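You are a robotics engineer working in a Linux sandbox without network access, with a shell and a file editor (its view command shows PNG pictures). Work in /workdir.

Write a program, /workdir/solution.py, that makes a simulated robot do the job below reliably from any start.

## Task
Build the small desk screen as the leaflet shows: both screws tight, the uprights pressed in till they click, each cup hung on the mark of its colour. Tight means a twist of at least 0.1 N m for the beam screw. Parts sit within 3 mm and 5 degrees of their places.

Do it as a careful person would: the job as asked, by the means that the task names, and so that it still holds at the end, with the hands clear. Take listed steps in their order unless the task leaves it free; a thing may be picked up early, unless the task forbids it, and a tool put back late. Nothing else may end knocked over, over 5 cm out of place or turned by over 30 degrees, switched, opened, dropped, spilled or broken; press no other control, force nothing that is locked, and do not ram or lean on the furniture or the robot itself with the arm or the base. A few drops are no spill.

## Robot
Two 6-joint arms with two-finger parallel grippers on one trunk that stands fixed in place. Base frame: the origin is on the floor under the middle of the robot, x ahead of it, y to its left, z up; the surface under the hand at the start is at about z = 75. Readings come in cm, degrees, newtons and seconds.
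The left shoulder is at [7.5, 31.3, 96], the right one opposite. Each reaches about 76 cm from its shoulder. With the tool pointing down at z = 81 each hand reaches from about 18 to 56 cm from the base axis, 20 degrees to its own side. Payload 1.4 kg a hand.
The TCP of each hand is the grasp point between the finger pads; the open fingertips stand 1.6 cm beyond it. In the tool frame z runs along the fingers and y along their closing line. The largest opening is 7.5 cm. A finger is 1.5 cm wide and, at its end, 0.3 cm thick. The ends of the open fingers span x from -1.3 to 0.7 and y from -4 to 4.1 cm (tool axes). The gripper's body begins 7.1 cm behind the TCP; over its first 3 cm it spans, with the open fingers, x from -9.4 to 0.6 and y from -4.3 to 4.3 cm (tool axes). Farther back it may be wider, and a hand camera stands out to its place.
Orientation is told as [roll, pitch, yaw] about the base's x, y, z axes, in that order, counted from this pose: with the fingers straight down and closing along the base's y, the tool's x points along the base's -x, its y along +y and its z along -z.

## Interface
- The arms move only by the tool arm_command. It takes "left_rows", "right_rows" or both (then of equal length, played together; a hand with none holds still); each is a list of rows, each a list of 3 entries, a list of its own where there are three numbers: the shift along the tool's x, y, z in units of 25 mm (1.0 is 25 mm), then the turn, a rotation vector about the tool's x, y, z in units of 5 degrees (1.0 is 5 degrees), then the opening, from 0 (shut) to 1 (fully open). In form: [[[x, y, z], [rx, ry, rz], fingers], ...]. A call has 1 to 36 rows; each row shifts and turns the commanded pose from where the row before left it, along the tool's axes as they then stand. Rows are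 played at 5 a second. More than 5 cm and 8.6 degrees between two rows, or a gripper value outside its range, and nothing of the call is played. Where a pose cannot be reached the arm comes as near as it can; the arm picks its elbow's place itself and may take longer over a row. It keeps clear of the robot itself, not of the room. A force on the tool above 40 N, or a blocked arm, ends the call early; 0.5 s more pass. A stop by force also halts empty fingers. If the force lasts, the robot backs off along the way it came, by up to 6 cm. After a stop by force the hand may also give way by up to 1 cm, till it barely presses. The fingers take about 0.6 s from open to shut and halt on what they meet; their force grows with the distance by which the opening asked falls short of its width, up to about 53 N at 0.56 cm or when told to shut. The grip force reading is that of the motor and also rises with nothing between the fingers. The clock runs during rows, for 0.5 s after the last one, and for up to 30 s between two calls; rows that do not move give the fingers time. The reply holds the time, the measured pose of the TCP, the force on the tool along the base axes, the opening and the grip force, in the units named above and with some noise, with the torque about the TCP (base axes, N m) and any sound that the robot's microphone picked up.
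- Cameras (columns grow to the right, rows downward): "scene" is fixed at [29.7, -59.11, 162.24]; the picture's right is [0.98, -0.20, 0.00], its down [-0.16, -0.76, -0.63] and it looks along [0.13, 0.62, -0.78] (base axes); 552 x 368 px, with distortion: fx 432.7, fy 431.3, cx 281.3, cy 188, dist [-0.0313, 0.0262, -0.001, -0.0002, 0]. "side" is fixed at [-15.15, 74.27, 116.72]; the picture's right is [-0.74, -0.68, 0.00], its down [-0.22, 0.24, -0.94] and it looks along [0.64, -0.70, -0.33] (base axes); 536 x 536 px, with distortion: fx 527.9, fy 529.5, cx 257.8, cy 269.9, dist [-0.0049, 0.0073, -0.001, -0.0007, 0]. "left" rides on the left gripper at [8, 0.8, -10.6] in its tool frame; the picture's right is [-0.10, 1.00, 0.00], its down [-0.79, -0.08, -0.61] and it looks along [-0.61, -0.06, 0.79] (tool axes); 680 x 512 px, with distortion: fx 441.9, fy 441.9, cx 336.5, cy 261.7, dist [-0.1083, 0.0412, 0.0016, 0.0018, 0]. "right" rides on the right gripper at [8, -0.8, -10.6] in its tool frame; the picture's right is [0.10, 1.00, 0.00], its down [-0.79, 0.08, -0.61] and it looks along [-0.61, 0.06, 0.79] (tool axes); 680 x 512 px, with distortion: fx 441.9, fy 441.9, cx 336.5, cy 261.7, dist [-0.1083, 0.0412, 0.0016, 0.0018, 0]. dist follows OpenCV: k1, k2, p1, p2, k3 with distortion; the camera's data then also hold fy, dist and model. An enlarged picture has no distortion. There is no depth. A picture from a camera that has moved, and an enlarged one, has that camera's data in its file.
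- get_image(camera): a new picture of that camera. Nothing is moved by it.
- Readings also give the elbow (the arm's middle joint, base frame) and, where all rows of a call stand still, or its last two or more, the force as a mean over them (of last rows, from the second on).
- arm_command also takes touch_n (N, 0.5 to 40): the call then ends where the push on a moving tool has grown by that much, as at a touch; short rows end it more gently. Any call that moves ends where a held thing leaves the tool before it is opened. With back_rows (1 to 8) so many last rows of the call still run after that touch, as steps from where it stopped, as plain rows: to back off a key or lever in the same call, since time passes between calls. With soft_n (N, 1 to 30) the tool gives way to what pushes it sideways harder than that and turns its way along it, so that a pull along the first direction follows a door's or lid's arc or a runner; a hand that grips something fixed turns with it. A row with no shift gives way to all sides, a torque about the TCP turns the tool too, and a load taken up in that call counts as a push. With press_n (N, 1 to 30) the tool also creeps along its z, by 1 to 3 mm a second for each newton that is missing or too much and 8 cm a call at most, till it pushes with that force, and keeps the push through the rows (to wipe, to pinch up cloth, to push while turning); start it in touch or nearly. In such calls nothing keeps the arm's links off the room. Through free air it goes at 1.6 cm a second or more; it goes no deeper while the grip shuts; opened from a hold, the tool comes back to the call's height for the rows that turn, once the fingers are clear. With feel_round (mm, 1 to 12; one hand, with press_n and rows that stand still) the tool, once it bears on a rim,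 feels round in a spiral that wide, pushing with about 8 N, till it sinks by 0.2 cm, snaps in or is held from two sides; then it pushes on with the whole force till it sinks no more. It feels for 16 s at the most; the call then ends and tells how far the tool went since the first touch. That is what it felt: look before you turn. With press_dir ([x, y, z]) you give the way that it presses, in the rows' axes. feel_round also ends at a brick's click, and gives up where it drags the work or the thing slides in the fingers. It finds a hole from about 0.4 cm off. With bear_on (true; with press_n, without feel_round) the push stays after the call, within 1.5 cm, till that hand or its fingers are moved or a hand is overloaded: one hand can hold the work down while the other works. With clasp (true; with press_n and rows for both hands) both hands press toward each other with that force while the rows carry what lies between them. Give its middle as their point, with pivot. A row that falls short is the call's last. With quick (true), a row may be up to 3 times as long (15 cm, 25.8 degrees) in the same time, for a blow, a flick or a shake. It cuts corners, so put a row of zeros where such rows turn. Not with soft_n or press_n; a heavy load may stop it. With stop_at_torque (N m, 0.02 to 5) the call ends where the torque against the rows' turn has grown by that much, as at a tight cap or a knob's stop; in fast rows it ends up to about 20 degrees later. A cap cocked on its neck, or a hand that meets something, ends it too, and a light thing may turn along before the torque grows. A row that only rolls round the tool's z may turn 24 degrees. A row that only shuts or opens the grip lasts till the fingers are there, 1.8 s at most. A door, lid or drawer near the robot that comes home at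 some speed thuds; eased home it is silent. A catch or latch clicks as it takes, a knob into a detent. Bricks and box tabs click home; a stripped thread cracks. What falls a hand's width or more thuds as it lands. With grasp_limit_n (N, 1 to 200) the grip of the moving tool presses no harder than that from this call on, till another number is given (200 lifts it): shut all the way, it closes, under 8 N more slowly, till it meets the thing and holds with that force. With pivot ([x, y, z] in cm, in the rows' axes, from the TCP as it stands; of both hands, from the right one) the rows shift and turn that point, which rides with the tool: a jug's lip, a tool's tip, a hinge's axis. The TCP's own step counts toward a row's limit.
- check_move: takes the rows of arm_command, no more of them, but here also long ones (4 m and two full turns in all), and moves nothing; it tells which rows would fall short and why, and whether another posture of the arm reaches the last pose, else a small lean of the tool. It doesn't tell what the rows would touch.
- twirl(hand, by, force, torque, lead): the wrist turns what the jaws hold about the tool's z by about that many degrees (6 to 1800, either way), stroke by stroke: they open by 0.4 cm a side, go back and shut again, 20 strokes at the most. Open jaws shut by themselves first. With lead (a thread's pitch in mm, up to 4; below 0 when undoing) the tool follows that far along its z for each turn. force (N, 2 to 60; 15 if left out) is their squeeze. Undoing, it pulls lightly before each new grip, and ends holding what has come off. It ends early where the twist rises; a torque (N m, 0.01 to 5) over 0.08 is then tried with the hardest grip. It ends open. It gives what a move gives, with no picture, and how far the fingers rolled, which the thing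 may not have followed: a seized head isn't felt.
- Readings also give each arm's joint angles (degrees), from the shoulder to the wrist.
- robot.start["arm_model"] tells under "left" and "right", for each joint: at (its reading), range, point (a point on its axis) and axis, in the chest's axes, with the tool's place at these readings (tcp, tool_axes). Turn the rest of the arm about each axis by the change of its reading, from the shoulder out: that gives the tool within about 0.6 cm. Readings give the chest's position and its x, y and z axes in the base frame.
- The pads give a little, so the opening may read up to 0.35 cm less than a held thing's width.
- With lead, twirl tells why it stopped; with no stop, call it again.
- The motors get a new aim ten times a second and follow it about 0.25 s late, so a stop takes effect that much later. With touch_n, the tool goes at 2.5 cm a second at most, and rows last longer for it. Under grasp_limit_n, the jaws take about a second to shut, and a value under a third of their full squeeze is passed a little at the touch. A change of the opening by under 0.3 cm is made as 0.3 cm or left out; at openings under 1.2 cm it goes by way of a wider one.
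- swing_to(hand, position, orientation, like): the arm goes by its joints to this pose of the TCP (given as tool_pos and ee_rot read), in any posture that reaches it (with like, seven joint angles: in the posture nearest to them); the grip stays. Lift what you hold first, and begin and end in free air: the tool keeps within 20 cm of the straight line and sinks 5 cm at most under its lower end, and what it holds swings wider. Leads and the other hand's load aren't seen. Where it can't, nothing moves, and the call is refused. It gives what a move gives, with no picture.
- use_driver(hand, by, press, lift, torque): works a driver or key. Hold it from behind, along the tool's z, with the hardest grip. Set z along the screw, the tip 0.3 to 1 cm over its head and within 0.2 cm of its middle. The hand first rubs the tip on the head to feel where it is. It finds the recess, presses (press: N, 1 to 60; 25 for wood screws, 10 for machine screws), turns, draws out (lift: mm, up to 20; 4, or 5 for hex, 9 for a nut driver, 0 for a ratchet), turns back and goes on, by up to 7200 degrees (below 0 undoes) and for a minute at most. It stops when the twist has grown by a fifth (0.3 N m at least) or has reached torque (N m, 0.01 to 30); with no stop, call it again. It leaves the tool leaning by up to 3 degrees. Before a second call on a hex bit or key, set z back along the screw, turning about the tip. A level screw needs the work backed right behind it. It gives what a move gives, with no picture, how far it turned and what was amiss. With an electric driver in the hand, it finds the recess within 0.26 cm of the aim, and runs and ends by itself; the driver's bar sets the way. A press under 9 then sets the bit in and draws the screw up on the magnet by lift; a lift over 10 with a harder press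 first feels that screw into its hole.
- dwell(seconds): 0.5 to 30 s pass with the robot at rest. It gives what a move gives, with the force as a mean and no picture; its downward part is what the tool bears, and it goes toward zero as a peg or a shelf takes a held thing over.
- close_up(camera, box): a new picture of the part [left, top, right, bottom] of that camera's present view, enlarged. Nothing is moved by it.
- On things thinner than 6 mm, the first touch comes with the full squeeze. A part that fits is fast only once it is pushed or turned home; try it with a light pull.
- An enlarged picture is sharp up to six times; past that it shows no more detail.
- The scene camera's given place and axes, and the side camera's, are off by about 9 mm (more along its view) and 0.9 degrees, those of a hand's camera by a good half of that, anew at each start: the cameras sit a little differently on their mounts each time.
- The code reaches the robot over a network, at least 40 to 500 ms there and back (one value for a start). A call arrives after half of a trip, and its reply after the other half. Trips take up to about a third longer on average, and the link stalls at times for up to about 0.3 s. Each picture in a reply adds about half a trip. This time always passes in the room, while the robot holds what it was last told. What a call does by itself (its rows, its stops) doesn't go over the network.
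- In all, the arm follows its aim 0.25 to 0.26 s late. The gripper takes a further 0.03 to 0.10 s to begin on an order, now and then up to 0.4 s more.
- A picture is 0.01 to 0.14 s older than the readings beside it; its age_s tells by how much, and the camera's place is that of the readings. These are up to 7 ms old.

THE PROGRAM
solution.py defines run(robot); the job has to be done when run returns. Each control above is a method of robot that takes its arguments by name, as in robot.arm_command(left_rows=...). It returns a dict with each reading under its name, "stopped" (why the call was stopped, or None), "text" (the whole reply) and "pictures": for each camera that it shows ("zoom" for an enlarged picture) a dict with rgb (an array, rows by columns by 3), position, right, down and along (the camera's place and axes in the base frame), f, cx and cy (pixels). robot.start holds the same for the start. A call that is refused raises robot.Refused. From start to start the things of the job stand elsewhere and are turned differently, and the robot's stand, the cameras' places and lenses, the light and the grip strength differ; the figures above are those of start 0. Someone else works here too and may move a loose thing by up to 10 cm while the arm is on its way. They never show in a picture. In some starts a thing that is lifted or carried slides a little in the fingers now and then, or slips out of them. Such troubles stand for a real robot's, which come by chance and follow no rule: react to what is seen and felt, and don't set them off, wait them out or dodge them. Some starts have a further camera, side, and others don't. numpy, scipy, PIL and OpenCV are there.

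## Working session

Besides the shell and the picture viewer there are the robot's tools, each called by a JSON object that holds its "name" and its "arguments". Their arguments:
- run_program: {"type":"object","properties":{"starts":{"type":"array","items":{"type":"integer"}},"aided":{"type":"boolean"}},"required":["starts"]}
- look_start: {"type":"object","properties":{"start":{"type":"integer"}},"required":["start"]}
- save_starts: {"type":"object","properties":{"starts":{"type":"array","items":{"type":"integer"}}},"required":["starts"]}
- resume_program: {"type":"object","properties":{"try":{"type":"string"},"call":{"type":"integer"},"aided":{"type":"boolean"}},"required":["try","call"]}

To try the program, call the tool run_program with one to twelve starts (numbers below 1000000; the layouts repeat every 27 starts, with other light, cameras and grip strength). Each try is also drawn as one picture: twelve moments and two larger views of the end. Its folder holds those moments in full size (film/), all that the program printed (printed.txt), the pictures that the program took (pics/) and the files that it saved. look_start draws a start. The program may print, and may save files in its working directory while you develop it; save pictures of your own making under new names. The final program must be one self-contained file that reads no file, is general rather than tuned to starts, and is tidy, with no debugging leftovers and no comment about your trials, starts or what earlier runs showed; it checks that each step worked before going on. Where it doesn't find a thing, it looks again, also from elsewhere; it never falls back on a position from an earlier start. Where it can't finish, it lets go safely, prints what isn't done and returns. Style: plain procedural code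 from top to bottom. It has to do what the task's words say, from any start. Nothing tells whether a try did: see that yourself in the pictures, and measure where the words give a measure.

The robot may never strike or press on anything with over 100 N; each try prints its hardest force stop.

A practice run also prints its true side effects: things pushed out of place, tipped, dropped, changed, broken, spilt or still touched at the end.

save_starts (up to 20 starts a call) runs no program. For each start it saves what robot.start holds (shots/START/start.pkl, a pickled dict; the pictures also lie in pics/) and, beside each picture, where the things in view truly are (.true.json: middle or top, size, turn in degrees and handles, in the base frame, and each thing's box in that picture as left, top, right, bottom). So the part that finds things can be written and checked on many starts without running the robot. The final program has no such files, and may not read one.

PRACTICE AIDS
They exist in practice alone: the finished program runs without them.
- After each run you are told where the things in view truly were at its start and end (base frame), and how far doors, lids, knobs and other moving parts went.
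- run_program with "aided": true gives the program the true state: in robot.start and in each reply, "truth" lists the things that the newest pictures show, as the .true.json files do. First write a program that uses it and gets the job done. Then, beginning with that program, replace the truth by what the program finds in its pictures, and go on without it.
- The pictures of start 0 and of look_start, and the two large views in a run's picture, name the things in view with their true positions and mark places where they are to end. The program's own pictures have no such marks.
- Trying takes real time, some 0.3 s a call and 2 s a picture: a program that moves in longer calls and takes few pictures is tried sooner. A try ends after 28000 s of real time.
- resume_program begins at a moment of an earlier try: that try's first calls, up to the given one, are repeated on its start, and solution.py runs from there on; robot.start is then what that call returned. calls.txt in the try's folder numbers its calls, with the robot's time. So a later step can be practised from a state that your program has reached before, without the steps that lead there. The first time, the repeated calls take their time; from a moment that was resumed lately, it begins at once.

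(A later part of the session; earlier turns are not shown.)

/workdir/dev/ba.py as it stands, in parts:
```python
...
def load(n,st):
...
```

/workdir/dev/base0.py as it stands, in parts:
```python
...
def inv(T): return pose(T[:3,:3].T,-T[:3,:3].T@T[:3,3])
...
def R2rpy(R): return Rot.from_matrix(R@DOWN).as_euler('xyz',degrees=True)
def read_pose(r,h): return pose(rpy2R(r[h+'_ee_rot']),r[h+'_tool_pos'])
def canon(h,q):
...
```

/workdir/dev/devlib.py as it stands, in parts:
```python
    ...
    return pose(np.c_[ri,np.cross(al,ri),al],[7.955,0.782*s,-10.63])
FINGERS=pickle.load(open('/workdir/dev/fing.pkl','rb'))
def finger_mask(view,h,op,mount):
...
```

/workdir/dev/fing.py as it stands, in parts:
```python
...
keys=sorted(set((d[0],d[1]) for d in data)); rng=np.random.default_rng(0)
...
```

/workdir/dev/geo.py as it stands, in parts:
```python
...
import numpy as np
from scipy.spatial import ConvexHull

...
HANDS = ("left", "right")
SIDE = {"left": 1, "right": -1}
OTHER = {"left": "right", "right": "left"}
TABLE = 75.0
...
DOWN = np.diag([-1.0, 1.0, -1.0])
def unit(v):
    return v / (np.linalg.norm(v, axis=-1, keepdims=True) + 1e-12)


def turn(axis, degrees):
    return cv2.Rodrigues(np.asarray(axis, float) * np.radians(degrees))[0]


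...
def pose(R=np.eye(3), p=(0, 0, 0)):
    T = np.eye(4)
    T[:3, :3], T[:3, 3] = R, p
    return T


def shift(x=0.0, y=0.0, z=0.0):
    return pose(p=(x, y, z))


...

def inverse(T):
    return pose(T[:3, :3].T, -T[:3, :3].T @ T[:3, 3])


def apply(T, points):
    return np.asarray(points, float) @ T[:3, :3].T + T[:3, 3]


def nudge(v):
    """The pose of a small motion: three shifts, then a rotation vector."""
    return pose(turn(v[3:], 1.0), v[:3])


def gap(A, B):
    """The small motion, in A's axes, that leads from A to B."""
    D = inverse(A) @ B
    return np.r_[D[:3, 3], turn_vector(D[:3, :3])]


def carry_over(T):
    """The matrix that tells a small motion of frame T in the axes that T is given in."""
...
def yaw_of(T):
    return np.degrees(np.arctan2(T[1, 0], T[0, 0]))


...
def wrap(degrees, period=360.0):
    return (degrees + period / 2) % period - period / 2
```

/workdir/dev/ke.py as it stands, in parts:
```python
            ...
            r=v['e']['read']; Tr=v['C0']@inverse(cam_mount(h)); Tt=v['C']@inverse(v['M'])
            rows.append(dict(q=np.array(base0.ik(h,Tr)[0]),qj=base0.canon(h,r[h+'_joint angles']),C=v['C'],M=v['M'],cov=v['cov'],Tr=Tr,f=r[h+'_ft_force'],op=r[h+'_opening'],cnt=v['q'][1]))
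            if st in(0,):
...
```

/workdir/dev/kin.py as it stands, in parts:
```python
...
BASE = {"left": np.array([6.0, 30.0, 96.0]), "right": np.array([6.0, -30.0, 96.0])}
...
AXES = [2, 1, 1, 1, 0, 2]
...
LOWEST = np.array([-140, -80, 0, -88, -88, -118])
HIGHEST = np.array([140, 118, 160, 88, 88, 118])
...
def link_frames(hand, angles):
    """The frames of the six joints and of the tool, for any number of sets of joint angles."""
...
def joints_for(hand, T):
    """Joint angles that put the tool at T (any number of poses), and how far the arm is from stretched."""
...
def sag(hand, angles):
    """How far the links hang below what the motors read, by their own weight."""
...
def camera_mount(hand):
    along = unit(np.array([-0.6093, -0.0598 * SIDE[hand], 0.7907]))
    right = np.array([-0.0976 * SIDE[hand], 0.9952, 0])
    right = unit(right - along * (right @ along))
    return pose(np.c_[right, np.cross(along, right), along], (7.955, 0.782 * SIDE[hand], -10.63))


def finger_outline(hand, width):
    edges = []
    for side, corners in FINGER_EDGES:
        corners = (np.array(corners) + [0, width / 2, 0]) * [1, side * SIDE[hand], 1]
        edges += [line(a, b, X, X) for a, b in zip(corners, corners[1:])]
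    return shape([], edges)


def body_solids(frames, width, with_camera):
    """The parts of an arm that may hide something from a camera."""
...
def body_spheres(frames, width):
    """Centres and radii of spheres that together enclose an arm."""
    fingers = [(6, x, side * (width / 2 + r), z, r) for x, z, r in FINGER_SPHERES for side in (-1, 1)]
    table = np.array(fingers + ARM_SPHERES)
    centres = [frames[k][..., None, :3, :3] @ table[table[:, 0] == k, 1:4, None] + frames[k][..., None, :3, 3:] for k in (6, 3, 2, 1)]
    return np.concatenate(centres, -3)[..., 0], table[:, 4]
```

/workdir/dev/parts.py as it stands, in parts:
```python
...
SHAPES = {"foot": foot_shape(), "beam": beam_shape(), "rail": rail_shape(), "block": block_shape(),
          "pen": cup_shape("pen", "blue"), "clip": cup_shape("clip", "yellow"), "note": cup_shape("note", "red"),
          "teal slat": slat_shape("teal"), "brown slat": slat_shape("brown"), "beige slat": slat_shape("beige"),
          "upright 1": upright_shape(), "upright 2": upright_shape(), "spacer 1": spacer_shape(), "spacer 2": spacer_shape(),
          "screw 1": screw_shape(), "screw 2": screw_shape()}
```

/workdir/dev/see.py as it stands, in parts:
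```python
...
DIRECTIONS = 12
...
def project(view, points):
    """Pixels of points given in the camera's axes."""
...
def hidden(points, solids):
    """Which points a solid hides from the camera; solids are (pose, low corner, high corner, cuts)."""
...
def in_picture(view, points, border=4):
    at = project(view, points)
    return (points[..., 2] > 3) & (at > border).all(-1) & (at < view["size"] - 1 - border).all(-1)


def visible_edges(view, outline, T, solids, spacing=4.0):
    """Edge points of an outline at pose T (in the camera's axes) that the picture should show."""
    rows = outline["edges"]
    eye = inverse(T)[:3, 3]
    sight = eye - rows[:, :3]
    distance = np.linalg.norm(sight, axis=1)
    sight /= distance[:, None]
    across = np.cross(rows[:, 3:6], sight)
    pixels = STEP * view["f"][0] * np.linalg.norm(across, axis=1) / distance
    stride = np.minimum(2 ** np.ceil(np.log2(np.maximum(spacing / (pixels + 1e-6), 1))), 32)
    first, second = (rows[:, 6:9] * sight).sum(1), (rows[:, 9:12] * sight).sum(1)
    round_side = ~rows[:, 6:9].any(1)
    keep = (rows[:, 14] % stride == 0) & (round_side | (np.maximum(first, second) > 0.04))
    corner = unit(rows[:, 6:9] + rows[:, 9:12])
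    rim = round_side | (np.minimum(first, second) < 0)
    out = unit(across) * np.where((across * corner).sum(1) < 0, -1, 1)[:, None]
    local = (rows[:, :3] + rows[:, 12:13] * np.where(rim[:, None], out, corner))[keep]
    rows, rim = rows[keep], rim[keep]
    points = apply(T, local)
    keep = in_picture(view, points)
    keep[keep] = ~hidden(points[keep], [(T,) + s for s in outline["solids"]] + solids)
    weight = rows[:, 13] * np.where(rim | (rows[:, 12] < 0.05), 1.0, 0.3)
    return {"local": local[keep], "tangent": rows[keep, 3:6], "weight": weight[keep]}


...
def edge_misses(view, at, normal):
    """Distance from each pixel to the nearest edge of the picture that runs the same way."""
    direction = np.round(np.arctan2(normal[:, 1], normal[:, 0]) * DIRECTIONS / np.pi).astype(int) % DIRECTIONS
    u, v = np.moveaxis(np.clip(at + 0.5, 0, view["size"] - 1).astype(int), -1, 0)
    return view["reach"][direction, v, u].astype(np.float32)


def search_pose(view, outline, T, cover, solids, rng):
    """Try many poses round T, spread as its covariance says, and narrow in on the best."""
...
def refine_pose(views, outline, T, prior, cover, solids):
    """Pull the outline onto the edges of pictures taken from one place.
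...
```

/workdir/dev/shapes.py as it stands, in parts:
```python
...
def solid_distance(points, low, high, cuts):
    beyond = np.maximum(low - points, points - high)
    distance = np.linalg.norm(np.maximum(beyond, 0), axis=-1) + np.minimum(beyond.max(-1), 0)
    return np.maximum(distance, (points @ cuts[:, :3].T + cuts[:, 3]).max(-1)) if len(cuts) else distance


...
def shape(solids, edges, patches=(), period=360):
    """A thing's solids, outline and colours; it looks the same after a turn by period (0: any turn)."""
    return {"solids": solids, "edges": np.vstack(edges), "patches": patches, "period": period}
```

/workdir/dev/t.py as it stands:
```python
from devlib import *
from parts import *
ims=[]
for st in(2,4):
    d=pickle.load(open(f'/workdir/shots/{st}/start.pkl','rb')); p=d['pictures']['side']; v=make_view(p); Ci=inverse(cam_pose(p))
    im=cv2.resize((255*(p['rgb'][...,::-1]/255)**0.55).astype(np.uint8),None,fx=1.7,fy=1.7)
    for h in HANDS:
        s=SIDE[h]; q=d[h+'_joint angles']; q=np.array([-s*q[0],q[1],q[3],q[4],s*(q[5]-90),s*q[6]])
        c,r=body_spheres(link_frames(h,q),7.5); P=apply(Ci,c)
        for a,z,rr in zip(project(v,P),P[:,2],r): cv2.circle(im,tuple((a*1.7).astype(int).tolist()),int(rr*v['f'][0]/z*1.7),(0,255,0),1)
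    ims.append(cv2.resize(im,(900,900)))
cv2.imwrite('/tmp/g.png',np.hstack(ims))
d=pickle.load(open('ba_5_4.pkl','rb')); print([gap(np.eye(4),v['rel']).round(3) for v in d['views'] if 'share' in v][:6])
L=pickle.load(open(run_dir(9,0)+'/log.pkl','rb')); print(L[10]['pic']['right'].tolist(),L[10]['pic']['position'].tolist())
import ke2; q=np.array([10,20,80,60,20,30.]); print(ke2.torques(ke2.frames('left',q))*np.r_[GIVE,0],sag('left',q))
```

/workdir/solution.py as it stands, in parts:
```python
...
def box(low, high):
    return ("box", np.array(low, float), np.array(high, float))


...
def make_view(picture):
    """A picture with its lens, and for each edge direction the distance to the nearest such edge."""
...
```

```bash
cd /workdir/dev; mkdir -p old; mv ba.py ba2.py base0.py ke.py ke2.py kin0.py ov.py t.py parts0.py P.json fing.py old/; rm -f ba_*.pkl
cat > belief.py <<'EOF'
from parts import *
# ---------------------------------------------------------------- what the robot believes
# One Kalman filter holds the errors of both arms and the place of every thing. A place is told
# in the axes of the thing's carrier: the room (None), a hand, or another thing.

PLAY = np.array([0.16, 0.04, 0.03, 0.04, 0.11, 0.1])
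SLACK = np.array([0.1, 0.05, 0.06, 0.09, 0.09, 0.09])
ARM_DOUBT = {"offset": [0.3, 0.5, 0.5, 1.8, 1.8, 2.2], "base": [0.9, 0.4, 0.2, 0.2, 0.45, 0.1],
             "mount": [0.36, 0.36, 0.48, 0.3, 0.3, 0.3], "slack": SLACK}
KEYS = [(hand, part) for hand in HANDS for part in ARM_DOUBT] + list(SHAPES)
SLOT = {key: slice(6 * i, 6 * i + 6) for i, key in enumerate(KEYS)}
COVER = np.zeros((6 * len(KEYS), 6 * len(KEYS)))
ARM, PLACE, CARRIER = {}, {}, {}
RANDOM = np.random.default_rng(1)


def read_joints(reply, hand):
    """The joint angles of a reply, sharpened by its finer reading of the tool's pose."""
    roll, pitch, yaw = reply[hand + "_ee_rot"]
    tool = pose(turn(Z, yaw) @ turn(Y, pitch) @ turn(X, roll) @ DOWN, reply[hand + "_tool_pos"])
    q, side = reply[hand + "_joint angles"], SIDE[hand]
    angles = np.array([-side * q[0], q[1], q[3], q[4], side * (q[5] - 90), side * q[6]])
    frames = link_frames(hand, angles)
    rates, weight = joint_rates(frames, frames[6]), 1 / np.repeat([0.012, 0.05], 3) ** 2
    return angles + np.linalg.solve(rates.T @ (rates * weight[:, None]) + np.eye(6) / 0.04 ** 2, rates.T @ (weight * gap(frames[6], tool)))


def joint_rates(frames, T):
    """How frame T moves, in its own axes, for one degree of each joint."""
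    return np.array([carry_over(inverse(T) @ frame)[:, 3 + axis] for frame, axis in zip(frames, AXES)]).T


def begin_belief(reply):
    COVER[:] = 0
    PLACE.clear()
    CARRIER.clear()
    for hand in HANDS:
        ARM[hand] = {"read": read_joints(reply, hand), "width": reply[hand + "_opening"], "play": np.zeros(6),
                     "offset": np.array([0, 0.3, -0.15, 0, 0, 0]), "slack": np.zeros(6),
                     "base": nudge(np.array([0, 0, -0.17, 0, -1, 0])), "mount": camera_mount(hand)}
        for part, doubt in ARM_DOUBT.items():
            loosen((hand, part), doubt)


def arm_base(hand):
    return shift(*BASE[hand]) @ ARM[hand]["base"] @ shift(*-BASE[hand])


def arm_frames(hand, read=None):
    """Where the links and the tool truly are at these joint readings."""
    arm = ARM[hand]
    read = arm["read"] if read is None else read
    frames = link_frames(hand, read + arm["offset"] + arm["slack"] + arm["play"] + sag(hand, read))
    return [arm_base(hand) @ frame for frame in frames]


def reading_for(hand, T):
    """The joint readings at which the tool truly is at T, and the degrees of room that the joints have there."""
    arm = ARM[hand]
    angles, stretch = joints_for(hand, inverse(arm_base(hand)) @ T)
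    angles = angles - arm["offset"] - arm["slack"] - arm["play"]
    read = angles - sag(hand, angles - sag(hand, angles))
    return read, np.minimum(np.minimum(read - LOWEST, HIGHEST - read).min(-1), 15 * stretch)


def arm_has_moved(hand, read):
    """Take a new reading; the links lag in their play, and what was learnt of this posture fades."""
    arm, slot = ARM[hand], SLOT[hand, "slack"]
    change = read - arm["read"]
    arm["read"], arm["play"] = read, np.clip(arm["play"] - change, -PLAY, PLAY)
    kept = np.exp(-abs(change).max() / 10 - np.minimum(abs(change), 0.5) * 10 * PLAY)
    arm["slack"] = arm["slack"] * kept
    COVER[slot] *= kept[:, None]
    COVER[:, slot] *= kept
    loosen((hand, "slack"), SLACK * np.sqrt(1 - kept ** 2))


def where(key):
    """The pose of a thing or a hand in the room."""
    if key is None or key in HANDS:
        return arm_frames(key)[6] if key else np.eye(4)
    return where(CARRIER[key]) @ PLACE[key]


def camera_pose(hand):
    return where(hand) @ ARM[hand]["mount"]


def error_rates(key):
    """How a thing or a hand moves, in the room's axes, with each of the filter's errors."""
    rates = np.zeros((6, len(COVER)))
    if key in HANDS:
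        rates[:, SLOT[key, "offset"]] = rates[:, SLOT[key, "slack"]] = joint_rates(arm_frames(key), np.eye(4))
        rates[:, SLOT[key, "base"]] = carry_over(shift(*BASE[key]) @ ARM[key]["base"])
    elif key:
        rates = error_rates(CARRIER[key])
        rates[:, SLOT[key]] = carry_over(where(key))
    return rates


def relative_rates(name, carrier):
    return carry_over(inverse(where(name))) @ (error_rates(name) - error_rates(carrier))


def loosen(key, doubt):
    COVER[SLOT[key], SLOT[key]] += np.diag(np.square(doubt))


def forget(name):
    COVER[SLOT[name]] = COVER[:, SLOT[name]] = 0
    PLACE.pop(name, None)
    CARRIER.pop(name, None)


def believe(name, carrier, place, doubt):
    forget(name)
    PLACE[name], CARRIER[name] = place, carrier
    loosen(name, doubt)


def attach(name, carrier):
    """From now on the thing rides with another carrier."""
    rates = relative_rates(name, carrier)
    PLACE[name], CARRIER[name] = inverse(where(carrier)) @ where(name), carrier
    COVER[SLOT[name]] = rates @ COVER
    COVER[:, SLOT[name]] = COVER @ rates.T


def learn(rates, matrix, vector):
    """Take in a measurement, given as information about the motion that these rates describe."""
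    spread = COVER @ rates.T
    gain = spread @ np.linalg.inv(np.eye(6) + matrix @ rates @ spread)
    change = gain @ vector
    COVER[:] -= gain @ matrix @ spread.T
    COVER[:] = (COVER + COVER.T) / 2
    for name in PLACE:
        PLACE[name] = PLACE[name] @ nudge(change[SLOT[name]])
    for hand, arm in ARM.items():
        for part in ("offset", "slack"):
            arm[part] = arm[part] + change[SLOT[hand, part]]
        for part in ("base", "mount"):
            arm[part] = arm[part] @ nudge(change[SLOT[hand, part]])


def suppose(name, carrier, place, doubt):
    """Take in that a thing is near this place on a carrier, as its fit or its support demands."""
    matrix = np.diag(1 / np.square(doubt))
    learn(relative_rates(name, carrier), matrix, matrix @ gap(where(name), where(carrier) @ place))


def held_by(hand):
    return next((name for name in PLACE if CARRIER[name] == hand), None)
EOF
cat > find.py <<'EOF'
from belief import *
# ---------------------------------------------------------------- finding and following things in pictures
# A colour is told against the table's: log red over green, log blue over green, log brightness,
# then how far its hue and its brightness may stray.

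COLOURS = {"grey": (-0.16, 0.20, 0.12, 0.07, 0.35), "white": (-0.15, 0.23, 0.58, 0.07, 0.3), "dark": (-0.17, 0.27, -0.55, 0.08, 0.6),
           "teal": (-0.69, 0.24, 0, 0.2, 0.7), "brown": (0.13, 0.08, -0.13, 0.06, 0.5), "beige": (-0.09, 0.11, 0.44, 0.06, 0.3),
           "wood": (0.11, -0.11, 0.14, 0.07, 0.4), "blue": (-0.72, 0.77, 0.1, 0.3, 1), "yellow": (0.08, -1.1, 0.2, 0.5, 1),
           "red": (0.9, 0.14, 0.2, 0.35, 1)}
TABLE_TOP = np.array([[20, -65], [80, 60]])
FIT_FLOOR = np.diag(np.repeat([0.008, 0.03], 3) ** 2)


def solids_in_view(hand, skip=None):
    """Everything that may hide something, in the axes of this hand's camera."""
    solids = [solid for other in HANDS for solid in body_solids(arm_frames(other), ARM[other]["width"], other != hand)]
    for name in PLACE:
        if name != skip:
            T = where(name)
            solids += [(T,) + solid for solid in SHAPES[name]["solids"]]
    to_camera = inverse(camera_pose(hand))
    return [(to_camera @ solid[0],) + solid[1:] for solid in solids]


def rays_through(view, pixels):
    lens = np.array([[view["f"][0], 0, view["centre"][0]], [0, view["f"][1], view["centre"][1]], [0, 0, 1]])
    flat = cv2.undistortPoints(np.asarray(pixels, float)[:, None, :], lens, view["dist"])[:, 0]
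    return np.c_[flat, np.ones(len(flat))]


def points_at_height(camera, rays, height):
    rays = rays @ camera[:3, :3].T
    return camera[:3, 3] + rays * ((height - camera[2, 3]) / np.minimum(rays[:, 2], -0.05))[:, None]


def on_table(points):
    return ((points[..., :2] > TABLE_TOP[0]) & (points[..., :2] < TABLE_TOP[1])).all(-1)


def bare_pixels(hand, view):
    """A mask, at a quarter of the size, of where no known thing stands before the table, and one of the table itself."""
    rows, columns = np.mgrid[2:view["size"][1]:4, 2:view["size"][0]:4]
    camera = camera_pose(hand)
    points = points_at_height(camera, rays_through(view, np.c_[columns.ravel(), rows.ravel()]), TABLE)
    bare = ~hidden(apply(inverse(camera), points), solids_in_view(hand))
    return bare.reshape(rows.shape), (bare & on_table(points) & (points[:, 0] < 64)).reshape(rows.shape)


def colour_shades(hand, view):
    """The picture's colours against the table's, at a quarter of the size."""
    level = np.log(cv2.blur(view["smooth"], (3, 3))[2::4, 2::4] + 3)
    shades = np.dstack([level[..., 0] - level[..., 1], level[..., 2] - level[..., 1], level.max(2)])
    table = bare_pixels(hand, view)[1]
    return shades - np.median(shades[table] if table.sum() > 200 else shades.reshape(-1, 3), axis=0)


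def colour_match(shades, colour):
    red, blue, bright, hue_room, bright_room = COLOURS[colour]
    miss = (((shades - (red, blue, bright)) / (hue_room, hue_room, bright_room)) ** 2).sum(-1)
    return 1 / (1 + (miss / 2) ** 2)


def quarter_lookup(image, at):
    u, v = np.moveaxis(np.clip(at / 4, 0, np.array(image.shape[1::-1]) - 1).astype(int), -1, 0)
    return image[v, u]


def pose_scores(view, bare, matches, outline, rows, poses, width):
    """How well edges and colours bear out each of many poses, given in the camera's axes."""
    R, p = poses[:, :3, :3].transpose(0, 2, 1), poses[:, None, :3, 3]
    sight = unit(-p @ poses[:, :3, :3] - rows[:, :3])
    round_side = ~rows[:, 6:9].any(1)
    facing = round_side | (np.maximum((sight * rows[:, 6:9]).sum(-1), (sight * rows[:, 9:12]).sum(-1)) > 0.04)
    out = np.where(round_side[:, None], unit(np.cross(rows[:, 3:6], sight)), unit(rows[:, 6:9] + rows[:, 9:12]))
    points, tangent = (rows[:, :3] + rows[:, 12:13] * out) @ R + p, rows[:, 3:6] @ R
    at = project(view, points)
    along = tangent[..., :2] * points[..., 2:] - points[..., :2] * tangent[..., 2:]
    near = 1 / (1 + (edge_misses(view, at, along[..., ::-1] * [-1, 1]) / width) ** 2)
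    shown = ((at > 0) & (at < view["size"])).all(-1) & quarter_lookup(bare, at)
    weight = facing * abs(rows[:, 13])
    edge_score = (np.where(shown, near, 0.35) * weight).sum(1) / weight.sum(1)
    colour_score = 0
    for colour, spots, share in outline["patches"]:
        at = project(view, spots @ R + p)
        shown = ((at > 0) & (at < view["size"])).all(-1) & quarter_lookup(bare, at)
        colour_score += share * np.where(shown, quarter_lookup(matches[colour], at), 0.3).mean(1)
    return edge_score * colour_score / sum(share for _, _, share in outline["patches"])


def likely_places(hand, view, shades, bare, name, rest):
    """The best few places for a thing that lies as the pose rest says, but anywhere and turned any way."""
    outline, camera = SHAPES[name], camera_pose(hand)
    matches = {colour: colour_match(shades, colour) * bare for colour, _, _ in outline["patches"]}
    colour, spots, _ = outline["patches"][0]
    pixels = np.argwhere(matches[colour] > 0.5)[:, ::-1] * 4 + 2
    if len(pixels) < 6:
        return []
    spots = apply(rest, spots[RANDOM.integers(len(spots), size=3000)])
    hits = points_at_height(camera, rays_through(view, pixels[RANDOM.integers(len(pixels), size=3000)]), spots[:, 2])
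    yaws = RANDOM.uniform(-180, 180, 3000)
    guesses = np.c_[(hits - (flat_poses(np.c_[0 * hits[:, :2], yaws])[:, :3, :3] @ spots[..., None])[..., 0])[:, :2], yaws]
    guesses = guesses[on_table(guesses)]
    if len(guesses) < 30:
        return []
    rows = outline["edges"][RANDOM.permutation(len(outline["edges"]))[:110]]
    length = np.ptp(apply(rest, rows[:, :3])[:, :2], axis=0).max()
    scores = pose_scores(view, bare, matches, outline, rows[:50], inverse(camera) @ flat_poses(guesses) @ rest, 10)
    guesses = guesses[np.argsort(-scores)[:24]]
    for stride, width in ((2, 8), (1.5, 6), (1, 5), (0.6, 4), (0.4, 3), (0.2, 3)):
        steps = RANDOM.normal(size=(24, 30, 3)) * RANDOM.uniform(0.1, 1, (24, 30, 3)) * stride * [max(1, length / 12), 1, 120 / length]
        steps[:, 0] = 0
        steps[..., :2] = steps[..., :2] @ flat_poses(guesses)[:, :2, :2].transpose(0, 2, 1)
        tries = guesses[:, None, :] + steps
        scores = pose_scores(view, bare, matches, outline, rows, inverse(camera) @ flat_poses(tries.reshape(-1, 3)) @ rest, width)
        scores = scores.reshape(24, 30)
        guesses, scores = tries[np.arange(24), scores.argmax(1)], scores.max(1)
    best = []
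    for k in np.argsort(-scores):
        distinct = all(np.hypot(*(guesses[k] - other)[:2]) > 1.5 or abs(wrap(guesses[k][2] - other[2], outline["period"] or 1)) > 20 for other in best)
        if scores[k] > max(0.2, 0.7 * scores.max()) and distinct:
            best.append(guesses[k])
    trace("   likely", name, scores.max(), best[:3])  #dbg
    return [flat_poses(guess) @ rest for guess in best[:3]]


def camera_rates(hand, name):
    rates = error_rates(hand)
    rates[:, SLOT[hand, "mount"]] = carry_over(camera_pose(hand))
    return carry_over(inverse(where(name))) @ (error_rates(name) - rates)


def fit_outline(views, outline, expected, rates, solids):
    """Fit an outline to the pictures near where the filter expects it, without changing the filter."""
    cover = rates @ COVER @ rates.T + FIT_FLOOR
    T = expected
    for view in views:
        T = search_pose(view, outline, T, cover, solids, RANDOM) if view is views[0] else T
    T, matrix, vector, share, count = refine_pose(views, outline, T, expected, cover, solids)
    soften = np.linalg.inv(np.eye(6) + matrix @ FIT_FLOOR)
    move = gap(expected, T)
    return {"rates": rates, "matrix": soften @ matrix, "vector": soften @ (vector + matrix @ move), "pose": T,
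            "share": share, "count": count, "surprise": move @ np.linalg.solve(cover, move)}


def fit_thing(hand, views, name):
    expected = inverse(camera_pose(hand)) @ where(name)
    return fit_outline(views, SHAPES[name], expected, camera_rates(hand, name), solids_in_view(hand, name))


def follow(hand, views, name, least=0.5):
    """Correct the filter by what the pictures show of a thing; tells the share of its outline that was there."""
    fit = fit_thing(hand, views, name)
    good = fit["count"] >= 12 and fit["share"] >= least and fit["surprise"] < 40
    trace("   follow", hand, name, fit["count"], fit["share"], fit["surprise"], gap(inverse(camera_pose(hand)) @ where(name), fit["pose"]), "" if good else "REJECT") if fit["count"] else 0  #dbg
    if good:
        learn(fit["rates"], fit["matrix"], fit["vector"])
    return fit["share"] if good else 0.0


def follow_fingers(hand, view):
    """The fingers in a hand's own picture tell how its camera sits on the mount."""
    expected, rates = inverse(ARM[hand]["mount"]), np.zeros((6, len(COVER)))
    rates[:, SLOT[hand, "mount"]] = -carry_over(ARM[hand]["mount"])
    fit = fit_outline([view], finger_outline(hand, ARM[hand]["width"]), expected, rates, [])
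    trace("   fingers", hand, fit["count"], fit["share"], fit["surprise"], gap(camera_mount(hand), inverse(fit["pose"])))  #dbg
    if fit["share"] > 0.5:
        soften = np.linalg.inv(np.eye(6) + 25 * fit["matrix"] @ FIT_FLOOR)
        learn(rates, soften @ fit["matrix"], soften @ fit["vector"])


def discover(hand, view, shades, name, rest):
    """Search a picture for a thing whose place is not known, and believe in it if its outline fits."""
    best = None
    for place in likely_places(hand, view, shades, bare_pixels(hand, view)[0], name, rest):
        believe(name, None, place, np.zeros(6))
        loosen_flat(name, 2.5, 5)
        fit = fit_thing(hand, [view], name)
        whole = len(visible_edges(view, SHAPES[name], fit["pose"], [], border=-999)["local"])
        fit["merit"] = fit["share"] * min(1, fit["count"] / (0.7 * whole + 1)) * (fit["surprise"] < 25)
        trace("   discover", name, place[:2, 3], yaw_of(place), fit["count"], whole, fit["share"], fit["surprise"])  #dbg
        if fit["merit"] > (best[1]["merit"] if best else 0.6):
            best = place, fit
        forget(name)
    if best:
        believe(name, None, best[0], np.zeros(6))
        loosen_flat(name, 2.5, 5)
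        learn(best[1]["rates"], best[1]["matrix"], best[1]["vector"])
    return best is not None
EOF
python3 - <<'EOF'
import re
s=open('geo.py').read()
s=s.replace('''def inverse(T):''','''def flat_poses(places):
    """The poses of any number of places (x, y, yaw)."""
    T, angle = np.zeros(places.shape[:-1] + (4, 4)) + np.eye(4), np.radians(places[..., 2])
    T[..., 0, 0], T[..., 0, 1], T[..., 1, 0], T[..., 1, 1] = np.cos(angle), -np.sin(angle), np.sin(angle), np.cos(angle)
    T[..., :2, 3] = places[..., :2]
    return T


def inverse(T):''')
open('geo.py','w').write(s)
s=open('see.py').read()
s=s.replace('def visible_edges(view, outline, T, solids, spacing=4.0):','def visible_edges(view, outline, T, solids, spacing=4.0, border=4):').replace('keep = in_picture(view, points)','keep = in_picture(view, points, border)')
s=s.replace('np.arctan2(normal[:, 1], normal[:, 0]) * DIRECTIONS','np.arctan2(normal[..., 1], normal[..., 0]) * DIRECTIONS')
open('see.py','w').write(s)
s=open('belief.py').read()
s=s.replace('''def forget(name):''','''def loosen_flat(name, slide, twist):
    """The thing may have slid and turned on what it stands on."""
    spread = np.kron(np.eye(2), where(name)[:3, :3].T) * [slide, slide, 0.01, 0.02, 0.02, twist]
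    COVER[SLOT[name], SLOT[name]] += spread @ spread.T


def forget(name):''')
open('belief.py','w').write(s)
EOF
cat > trace.py <<'EOF'
import numpy as _np
TRACE=[]
def _fmt(x):
    if isinstance(x,(float,_np.floating)): return f'{x:.2f}'
    if isinstance(x,_np.ndarray): return '['+' '.join(f'{v:.2f}' for v in x.ravel())+']'
    if isinstance(x,(list,tuple)): return '('+' '.join(_fmt(v) for v in x)+')'
    return str(x)
def trace(*a):
    s=' '.join(_fmt(x) for x in a)
    if TRACE: TRACE[0].write(s+'\n'); TRACE[0].flush()
EOF
sed -i '1i from trace0 import *' geo.py; mv trace.py trace0.py
python3 -c "
import pickle
L=pickle.load(open('/workdir/runs/009_start0/log.pkl','rb')); print(len(L)); print(L[0].keys()); print(L[0]['read']); print({k:v for k,v in L[0]['pic'].items() if k!='rgb'})"; head -20 /workdir/runs/009_start0/calls.txt; cat /workdir/runs/009_start0/pics/004_left.json
```

```text
50
dict_keys(['cam', 'box', 'pic', 'read', 'truth'])
{'stopped': None, 'text': "time: 3.9\nleft_tool_pos: [24.07, 30.06, 97.04]\nleft_ee_rot: [-0.3, 8.7, -0.2]\nleft_ft_force: [3.1, 0.2, 1.4]\nleft_mean force: [2.97, 0.61, 1.28]\nleft_ft_torque: [-0.02, 0.02, -0.06]\nleft_opening: 3.81\nleft_finger_force: 0.1\nleft_joint angles: [-0.3, -2.3, 0.0, 111.2, 79.8, 89.8, -0.5]\nleft_elbow: [6.89, 30.01, 122.4]\nright_tool_pos: [24.06, -30.1, 97.03]\nright_ee_rot: [0.2, 8.7, 0.5]\nright_ft_force: [1.4, 0.8, 1.4]\nright_mean force: [2.08, -0.51, 1.28]\nright_ft_torque: [-0.01, 0.02, 0.06]\nright_opening: 3.7\nright_finger_force: 0.1\nright_joint angles: [-0.2, -2.4, 0.0, 111.2, 79.8, 89.9, -0.7]\nright_elbow: [6.9, -30.0, 122.4]\nleft joints allow a turn about the tool's z of: [120.0, -120.0]\nright joints allow a turn about the tool's z of: [120.0, -120.0]\nchest position: [-0.02, -0.0, 96.0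]\nchest axes: [[1.0, 0.0, 0.0], [0.0, 1.0, 0.0], [0.0, 0.0, 1.0]]", 'time': 3.9, 'left_tool_pos': [24.07, 30.06, 97.04], 'left_ee_rot': [-0.3, 8.7, -0.2], 'left_ft_force': [3.1, 0.2, 1.4], 'left_mean force': [2.97, 0.61, 1.28], 'left_ft_torque': [-0.02, 0.02, -0.06], 'left_opening': 3.81, 'left_finger_force': 0.1, 'left_joint angles': [-0.3, -2.3, 0.0, 111.2, 79.8, 89.8, -0.5], 'left_elbow': [6.89, 30.01, 122.4], 'right_tool_pos': [24.06, -30.1, 97.03], 'right_ee_rot': [0.2, 8.7, 0.5], 'right_ft_force': [1.4, 0.8, 1.4], 'right_mean force': [2.08, -0.51, 1.28], 'right_ft_torque': [-0.01, 0.02, 0.06], 'right_opening': 3.7, 'right_finger_force': 0.1, 'right_joint angles': [-0.2, -2.4, 0.0, 111.2, 79.8, 89.9, -0.7], 'right_elbow': [6.9, -30.0, 122.4], "left joints allow a turn about the tool's z of": [120.0, -120.0], "right joints allow a turn about the tool's z of": [120.0, -120.0], 'chest position': [-0.02, -0.0, 96.0], 'chest axes': [[1.0, 0.0, 0.0], [0.0, 1.0, 0.0], [0.0, 0.0, 1.0]]}
{'position': array([ 17.79,  30.93, 108.74]), 'right': array([ 0.1002,  0.9948, -0.0203]), 'down': array([ 0.8715, -0.078 ,  0.4843]), 'along': array([ 0.4801, -0.0661, -0.8747]), 'f': 441.9, 'cx': 336.5, 'cy': 261.7, 'fy': 441.9, 'dist': array([-0.1083,  0.0412,  0.0016,  0.0018,  0.    ]), 'model': 'radial', 'age_s': 0.041}
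1 1.2 s swing_to
2 2.3 s swing_to
3 3.9 s arm_command
4 4.0 s get_image
5 4.1 s get_image
6 5.7 s arm_command
7 5.8 s get_image
8 5.9 s get_image
9 7.7 s arm_command
10 7.8 s get_image
11 7.9 s get_image
12 9.4 s swing_to
13 10.7 s dwell
14 10.8 s get_image
15 11.9 s swing_to
16 13.2 s dwell
17 13.3 s get_image
18 14.5 s swing_to
19 15.8 s dwell
20 15.9 s get_image
{"position": [17.79, 30.93, 108.74], "right": [0.1002, 0.9948, -0.0203], "down": [0.8715, -0.078, 0.4843], "along": [0.4801, -0.0661, -0.8747], "f": 441.9, "cx": 336.5, "cy": 261.7, "fy": 441.9, "dist": [-0.1083, 0.0412, 0.0016, 0.0018, 0], "model": "radial", "age_s": 0.041}
```

```bash
cd /workdir/dev
cat > move.py <<'EOF'
from find import *
# ---------------------------------------------------------------- driving the soft joints
# A joint moves only once its aim leads it by more than its friction. Long moves carry that lead
# along; the last millimetres are made by short pulses, after which the aim returns to rest.

FRICTION = np.array([0.4, 1.1, 0.9, 0.7, 0.6, 0.6])
REST_LEAD = np.array([0, -0.15, -0.15, 0, 0, 0])
STIFFNESS = 100 * np.radians([80, 80, 80, 16, 16, 16])
PULSE_GAIN = np.array([0.15, 0.2, 0.42, 0.36, 0.38, 0.3])
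OPEN = 7.5
WEIGHT = {}


def begin_driving(robot):
    for hand in HANDS:
        ARM[hand].update(grip=OPEN, threshold=np.array([1.6 * FRICTION] * 2))
        take_aim(robot, hand)


def take_readings(reply, hands):
    for hand in hands:
        arm_has_moved(hand, read_joints(reply, hand))
        ARM[hand]["width"] = reply[hand + "_opening"]
    return reply


def force_lead(hand, read, force, point):
    """The lead of the aim that makes a point of the tool (in the tool's axes) push with this force."""
    frames = link_frames(hand, read)
    return force @ joint_rates(frames, shift(*apply(frames[6], point)))[:3] * np.degrees(1) / STIFFNESS


def rest_aim(hand, read):
    """The aim under which the arm, with its load, stays at these readings."""
    name = held_by(hand)
    load = force_lead(hand, read, WEIGHT.get(name.split()[-1], 0) * Z, PLACE[name][:3, 3]) if name else 0
    return read + REST_LEAD + load


def take_aim(robot, hand):
    """In free air, set the aim anew after a call that has left it unknown."""
    aim = np.clip(rest_aim(hand, ARM[hand]["read"]), LOWEST + 1, HIGHEST - 1)
    T = link_frames(hand, aim)[6]
    R = T[:3, :3] @ DOWN
    angles = np.degrees([np.arctan2(R[2, 1], R[2, 2]), -np.arcsin(R[2, 0]), np.arctan2(R[1, 0], R[0, 0])])
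    take_readings(robot.swing_to(hand=hand, position=T[:3, 3].tolist(), orientation=angles.tolist()), [hand])
    ARM[hand]["aim"] = aim


def play(robot, hand, aims, **options):
    """Send the arm through a list of aims, one row each, or more where a row would be too long."""
    arm, rows, ends = ARM[hand], [], []
    for aim in np.clip(aims, LOWEST - 1, HIGHEST + 1):
        last = ends[-1] if ends else arm["aim"]
        step = gap(link_frames(hand, last)[6], link_frames(hand, aim)[6])
        pieces = 1 + int(max(np.linalg.norm(step[:3]) / 4.5, np.linalg.norm(step[3:]) / 8))
        frames = link_frames(hand, np.linspace(last, aim, pieces + 1))[6]
        for before, after, end in zip(frames, frames[1:], np.linspace(last, aim, pieces + 1)[1:]):
            step = gap(before, after)
            rows.append([(step[:3] / 2.5).tolist(), (step[3:] / 5).tolist(), arm["grip"] / OPEN])
            ends.append(end)
    for first in range(0, len(rows), 36):
        reply = take_readings(robot.arm_command(**{hand + "_rows": rows[first:first + 36]}, **options), [hand])
        arm["aim"] = ends[first:first + 36][-1]
        if reply["stopped"]:
            trace("STOPPED", hand, reply["stopped"])  #dbg
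            arm["aim"] = rest_aim(hand, arm["read"])
            break
    arm["lost"] = arm.get("lost") or bool(reply["stopped"])
    return reply


def set_grip(robot, hand, width, **options):
    ARM[hand]["grip"] = float(np.clip(width, 0, OPEN))
    return play(robot, hand, [ARM[hand]["aim"]] * 2, **options)


def track(robot, hand, reads, push=0 * Z):
    """Move through a list of joint readings, a row each, pushing with a force on the way."""
    arm, reads = ARM[hand], np.array(reads)
    ahead = np.gradient(np.vstack([arm["read"], reads]), axis=0)[1:] if len(reads) > 1 else reads - arm["read"]
    heading = np.clip(ahead * len(reads) / 0.25, -1, 1)
    aims = [rest_aim(hand, read) + FRICTION * sign + force_lead(hand, read, push, 0 * Z) for read, sign in zip(reads, heading)]
    first = aims[0] - reads[0] + arm["read"]
    for read in reads[:-1]:
        arm_has_moved(hand, read)
    reply = play(robot, hand, [first] + aims + [aims[-1], rest_aim(hand, reads[-1])])
    trace("  track", hand, len(reads), "miss", arm["read"] - reads[-1])  #dbg
    return reply


def straight_way(hand, start, goal, count):
    move = gap(start, goal)
    return reading_for(hand, np.array([start @ nudge(move * part) for part in np.linspace(0, 1, count + 1)[1:]]))


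def glide(robot, hand, goal, stride=0.8, push=0 * Z):
    """Move the tool along a straight line, by about stride cm a row."""
    move = gap(where(hand), goal)
    count = 2 + int(max(np.linalg.norm(move[:3]), np.linalg.norm(move[3:]) / 3) / stride)
    return track(robot, hand, straight_way(hand, where(hand), goal, count)[0], push)


def pulse(robot, hand, wanted):
    """Tap the joints on by small angles, and learn from the outcome how hard each has to be tapped."""
    arm = ARM[hand]
    before, sign = arm["read"], np.sign(wanted) * (abs(wanted) > 0.012)
    size = np.minimum(abs(wanted + arm["play"] + sign * PLAY), 0.45)
    slot = (sign > 0).astype(int), np.arange(6)
    rest = rest_aim(hand, before)
    play(robot, hand, [rest + sign * (arm["threshold"][slot] + size / PULSE_GAIN), rest + 0.5 * sign * size])
    short = np.clip(size - sign * (arm["read"] - before), -0.15, 0.1) * abs(sign)
    arm["threshold"][slot] = np.clip(arm["threshold"][slot] + 0.5 * short / PULSE_GAIN, 0.8 * FRICTION, 2.6 * FRICTION)
    trace("    pulse", hand, sign * size, "got", arm["read"] - before, "thr", arm["threshold"][slot] / FRICTION)  #dbg


def settle(robot, hand, goal, tip, room, tries=8):
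    """Pulse until the frame tip, which rides on the tool, is at goal; room is the miss allowed along and about its axes."""
    for attempt in range(tries + 1):
        frames = arm_frames(hand)
        miss = gap(frames[6] @ tip, goal) / room
        trace("   settle", hand, miss * room)  #dbg
        if np.linalg.norm(miss) < 1.2 or attempt == tries:
            return np.linalg.norm(miss) < 2
        rates = joint_rates(frames, frames[6] @ tip) / np.array(room)[:, None]
        pulse(robot, hand, np.linalg.solve(rates.T @ rates + np.diag([30, 4, 4, 1, 1, 1]), rates.T @ miss))
EOF
cat > plan.py <<'EOF'
from move import *
# ---------------------------------------------------------------- keeping clear

FURNITURE = {"table": box((19, -90, 60), (100, 90, TABLE)), "shelf": box((-40, -70, 60), (14.5, 70, 90.5)),
             "leaflet": box((67, -45, TABLE), (95, 17, 108))}
FIXTURES = {}


def outer_points(name):
    """Points on a thing's edges, about a centimetre apart."""
    points = SHAPES[name]["edges"][:, :3]
    return points[np.unique((points / 1.2).round(), axis=0, return_index=True)[1]]


def thing_distance(points, T, solids):
    """Distance of each point from a group of solids; far points get their distance from the box round it."""
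    local = apply(inverse(T), points)
    low, high = np.min([solid[0] for solid in solids], 0), np.max([solid[1] for solid in solids], 0)
    distance = solid_distance(local, low, high, ())
    near = distance < 4
    distance[near] = np.min([solid_distance(local[near], *solid) for solid in solids], 0)
    return distance


def sphere_distance(points, centres, radii):
    flat = points.reshape(-1, 3)
    squares = (flat * flat).sum(1)[:, None] - 2 * flat @ centres.T + (centres * centres).sum(1)
    return (np.sqrt(np.maximum(squares, 0)) - radii).min(1).reshape(points.shape[:-1])


def surroundings(hand, skip=()):
    """What a hand has to keep clear of, as (pose, solids)."""
    groups = [(np.eye(4), [solid]) for key, solid in FURNITURE.items() if key not in skip]
    groups += [group for key, group in FIXTURES.items() if key not in skip]
    return groups + [(where(name), SHAPES[name]["solids"]) for name in PLACE if CARRIER[name] != hand and name not in skip]


def clearance(hand, reads, width, groups, load=None, others=None):
    """For each set of readings, how near the arm and its load (points in the tool's axes) come to anything."""
    frames = arm_frames(hand, reads)
    points, radii = body_spheres(frames, width)
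    nearest = np.full(len(reads), 99.0)
    if load is not None:
        load = load @ frames[6][:, :3, :3].transpose(0, 2, 1) + frames[6][:, None, :3, 3]
        nearest = (np.linalg.norm(load[:, ::3, None] - points[:, None, -11:], axis=-1) - radii[-11:]).min((1, 2))
        points, radii = np.concatenate([points, load], 1), np.r_[radii, np.zeros(load.shape[1])]
    other = OTHER[hand]
    for read in [ARM[other]["read"]] if others is None else others:
        centres, sizes = body_spheres(arm_frames(other, read), ARM[other]["width"])
        nearest = np.minimum(nearest, (sphere_distance(points, centres[::2], sizes[::2] + 1) - radii).min(1))
    for T, solids in groups:
        nearest = np.minimum(nearest, (thing_distance(points, T, solids) - radii).min(1))
    return nearest


def load_points(hand):
    name = held_by(hand)
    return apply(PLACE[name], outer_points(name)) if name else None


def joint_distance(a, b):
    return np.linalg.norm((a - b) * [0.8, 0.7, 0.6, 0.45, 0.45, 0.45], axis=-1)


def find_way(hand, goal, margin):
    """Corners of a path in joint space that keeps a margin from everything, save near its two ends."""
    start, groups, load = ARM[hand]["read"], surroundings(hand), load_points(hand)
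    width = max(ARM[hand]["width"], ARM[hand]["grip"])
    ends = clearance(hand, np.array([start, goal]), width, groups, load) - 0.2

    def free(reads):
        needed = np.minimum(ends[0] + 0.12 * joint_distance(reads, start), ends[1] + 0.12 * joint_distance(reads, goal))
        return clearance(hand, reads, width, groups, load) >= np.minimum(needed, margin)

    def passable(a, b):
        reads = np.linspace(a, b, 3 + int(joint_distance(a, b) / 1.5))
        return free(reads[2::4]).all() and free(reads).all()

    if passable(start, goal):
        return [start, goal]
    for spread in (12, 25, 40):
        along = np.clip(RANDOM.uniform(-0.3, 1.3, (250, 1)), 0, 1)
        nodes = start + along * (goal - start) + RANDOM.normal(size=(250, 6)) * RANDOM.uniform(0.3, 1, (250, 1)) * spread
        nodes = np.clip(nodes, LOWEST + [4, 4, 25, 4, 4, 4], HIGHEST - 4)
        nodes = np.vstack([start, goal, nodes[free(nodes)][:80]])
        cost, passed = joint_distance(nodes[:, None], nodes[None]) + 3, set()
        for _ in range(120):
            lengths, before = dijkstra(cost, indices=0, return_predecessors=True)
            if np.isinf(lengths[1]):
                break
            way = [1]
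            while way[0]:
                way.insert(0, before[way[0]])
            for a, b in zip(way, way[1:]):
                if (a, b) not in passed and not passable(nodes[a], nodes[b]):
                    cost[a, b] = cost[b, a] = np.inf
                    break
                passed.add((a, b))
            else:
                return nodes[way]
    return None


def travel(robot, hand, goal):
    """Go through free air to these joint readings; tells whether the arm got there."""
    if ARM[hand].pop("lost", False):
        take_aim(robot, hand)
    corners = next((way for way in (find_way(hand, goal, margin) for margin in (3, 1.8)) if way is not None), None)
    trace("  travel", hand, goal, "corners", None if corners is None else len(corners))  #dbg
    if corners is None:
        return False
    reads = []
    for a, b in zip(corners, corners[1:]):
        part = np.linspace(0, 1, 4 + int(joint_distance(a, b) / (2.2 if held_by(hand) else 3.2)))[1:, None]
        reads += list(a + (b - a) * (part - 0.8 * np.sin(2 * np.pi * part) / (2 * np.pi)))
    return not track(robot, hand, reads)["stopped"]
EOF
cat > look.py <<'EOF'
from plan import *
# ---------------------------------------------------------------- looking


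def take_view(robot, hand):
    picture = robot.get_image(camera=hand)["pictures"][hand]
    axes = np.linalg.svd(np.c_[picture["right"], picture["down"], picture["along"]])
    tool = pose(axes[0] @ axes[2], picture["position"]) @ inverse(camera_mount(hand))
    frames, weight = link_frames(hand, ARM[hand]["read"]), 1 / np.repeat([0.01, 0.02], 3) ** 2
    rates = joint_rates(frames, frames[6])
    change = np.linalg.solve(rates.T @ (rates * weight[:, None]) + np.eye(6), rates.T @ (weight * gap(frames[6], tool)))
    trace("  view", hand, change)  #dbg
    arm_has_moved(hand, ARM[hand]["read"] + change)
    return make_view(picture)


def take_close_views(robot, hand, view, spots):
    """Enlarged pictures round spots, each a point of the room and a radius."""
    views = []
    for point, radius in spots:
        point = apply(inverse(camera_pose(hand)), [point])
        half = np.clip(radius * view["f"][0] / max(point[0, 2], 1), 45, 200) * view["size"] / view["size"][1]
        if in_picture(view, point)[0] and half[1] < 200:
            middle = np.clip(project(view, point)[0], half, view["size"] - half)
            corners = np.r_[middle - half, middle + half].round().astype(int).tolist()
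            views.append(make_view(robot.close_up(camera=hand, box=corners)["pictures"]["zoom"]))
    return views


def look(robot, hand, names, spots=()):
    """Take pictures with one hand and follow these things in them; tells the share of each that was seen."""
    view = take_view(robot, hand)
    views = [view] + take_close_views(robot, hand, view, spots)
    shares = {name: follow(hand, views, name) for name in names if name in PLACE}
    show(hand, views)  #dbg
    return shares


def viewpoint(hand, points, distances, steepness, others=None, across=None, skip=(), margin=3.5):
    """Joint readings from which the hand's camera sees the points well, or None.

    The camera looks down at about the given steepness, across a given direction if one is given,
    and the arm keeps clear of the other one at each of the readings others.
    """
    count, middle = 6000, np.mean(points, 0)
    azimuth, rise = RANDOM.uniform(-np.pi, np.pi, count), np.radians(np.clip(RANDOM.normal(steepness, 15, count), 8, 88))
    sight = np.c_[np.cos(azimuth) * np.cos(rise), np.sin(azimuth) * np.cos(rise), -np.sin(rise)]
    distance = RANDOM.uniform(*distances, count)
    right = unit(np.cross(sight, Z))
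    cameras = np.zeros((count, 4, 4)) + np.eye(4)
    aside = Rotation.from_euler("zyx", RANDOM.normal((0, 0, -17), (30, 10, 5), (count, 3)), degrees=True).as_matrix()
    cameras[:, :3, :3] = np.stack([right, np.cross(sight, right), sight], -1) @ aside
    cameras[:, :3, 3] = middle - sight * distance[:, None]
    reads, room = reading_for(hand, cameras @ inverse(ARM[hand]["mount"]))
    local = (np.array(points) - cameras[:, None, :3, 3]) @ cameras[:, :3, :3]
    framed = ((abs(local[..., 0]) < 0.68 * local[..., 2]) & (abs(local[..., 1] + 0.33 * local[..., 2]) < 0.21 * local[..., 2])).mean(1)
    merit = 3 * framed - distance / 30 - abs(np.degrees(rise) - steepness) / 50 - joint_distance(reads, ARM[hand]["read"]) / 200
    if across is not None:
        merit += abs(np.cross(unit(sight * [1, 1, 0]), unit(across * [1, 1, 0]))[:, 2])
    order = [k for k in np.argsort(-merit) if room[k] > 5][:250]
    if not order:
        return None
    clear = clearance(hand, reads[order], ARM[hand]["width"], surroundings(hand), load_points(hand), others) > margin
    other = OTHER[hand]
    solids = body_solids(arm_frames(other, None if others is None else others[0]), ARM[other]["width"], True)
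    solids += [(where(name),) + solid for name in PLACE if name not in skip for solid in SHAPES[name]["solids"]]
    order = np.array(order)[clear][:30]
    for k in order:
        merit[k] -= 3 * hidden(local[k], [(inverse(cameras[k]) @ solid[0],) + solid[1:] for solid in solids]).mean()
    trace("  viewpoint", hand, middle, clear.sum(), *([] if not len(order) else [cameras[max(order, key=merit.__getitem__)][:3, 3], merit[order].max(), framed[max(order, key=merit.__getitem__)]]))  #dbg
    return reads[max(order, key=merit.__getitem__)] if len(order) else None
EOF
sed -i 's/^from scipy.spatial import ConvexHull/from scipy.sparse.csgraph import dijkstra\nfrom scipy.spatial import ConvexHull\nfrom scipy.spatial.transform import Rotation/' geo.py
cat > mk.py <<'EOF'
import sys,re
MODS='geo shapes see kin parts belief find move plan look'.split()
args=sys.argv[1:]
final='--final' in args
args=[a for a in args if a!='--final']
out=''
for f in ([] if final else ['trace0'])+MODS+args:
    s=open('/workdir/dev/'+f+'.py').read()
    s=re.sub(r'(?m)^from \w+ import \*\n','',s)
    if final: s=re.sub(r'(?m)^.*#dbg\n','',s)
    out+=('\n\n' if out else '')+s
open('/workdir/solution.py','w').write(out)
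EOF
cat >> trace0.py <<'EOF'
def show(*a): pass
EOF
cat > t1.py <<'EOF'
from look import *
import pickle,sys,time
TRACE.append(sys.stdout)
st=pickle.load(open('/workdir/shots/0/start.pkl','rb'))
begin_belief(st)
for h in HANDS: ARM[h]['grip']=7.5
FIXTURES['unknown']=(np.eye(4),[box((22,-60,75),(80,60,94))])
for h,c in(('left',(61,5)),('right',(58,-15)),('left',(58,35)),('left',(34,30)),('right',(35,-15)),('left',(35,-5)),('right',(35,10))):
    t=time.time()
    pts=[(c[0]+a,c[1]+b,75) for a in(-10,0,10) for b in(-18,0,18)]
    q=viewpoint(h,pts,(30,60),55,margin=2)
    print(h,c,q,arm_frames(h,q)[6][:3,3],time.time()-t)
    t=time.time(); w=find_way(h,q,3); print(len(w),time.time()-t)
EOF
python3 t1.py
```

```text
  viewpoint left [61.00 5.00 75.00] 49 [25.00 11.07 119.19] 0.16 0.89
left (61, 5) [ -69.627334    -15.2986849   124.07173195   53.4082295    55.64771667
 -105.23306739] [ 29.71200765  11.85073333 106.77638632] 0.05057859420776367
2 0.0061457157135009766
  viewpoint right [58.00 -15.00 75.00] 66 [36.82 11.92 113.36] 0.35 0.89
right (58, -15) [ 66.67563817  46.20585543  54.23803639  77.19241327 -51.26370454
 106.58298195] [ 39.2483896    7.99664731 100.88523411] 0.03938484191894531
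2 0.00606083869934082
  viewpoint left [58.00 35.00 75.00] 59 [33.72 17.08 121.04] 0.39 0.89
left (58, 35) [ -47.09987405   -5.04060182  110.06563725   65.35135627   54.66648895
 -102.16900602] [ 36.64691631  20.31080137 108.47970113] 0.04096674919128418
2 0.00579524040222168
  viewpoint left [34.00 30.00 75.00] 11 [25.17 17.28 114.48] -0.15 0.67
left (34, 30) [-66.32177758 -10.49728515 126.15576489  74.79056488  47.01343868
 -76.75461523] [ 26.90956547  19.53457467 101.48869218] 0.03624415397644043
2 0.005985736846923828
  viewpoint right [35.00 -15.00 75.00] 36 [14.99 -10.83 109.12] 0.06 0.67
right (35, -15) [100.55739861  -6.27879344 132.0126285   64.68420441 -41.37602687
  64.11371695] [ 16.47944067 -10.328691    95.91372432] 0.03892183303833008
3 0.14355778694152832
  viewpoint left [35.00 -5.00 75.00] 77 [1.81 0.89 116.85] 0.13 0.89
left (35, -5) [-120.64219688    4.6025572   110.5486523    72.43616075   58.51875055
  -77.00709268] [  6.57508718  -0.92155354 104.56344502] 0.04166817665100098
2 0.008033514022827148
  viewpoint right [35.00 10.00 75.00] 69 [10.25 5.82 115.20] 0.14 0.78
right (35, 10) [102.38192715   8.1958519  106.45793277  62.03215906 -51.6260117
 101.40658869] [ 14.28191322   4.81756075 102.56220001] 0.03908395767211914
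2 0.006350994110107422
```

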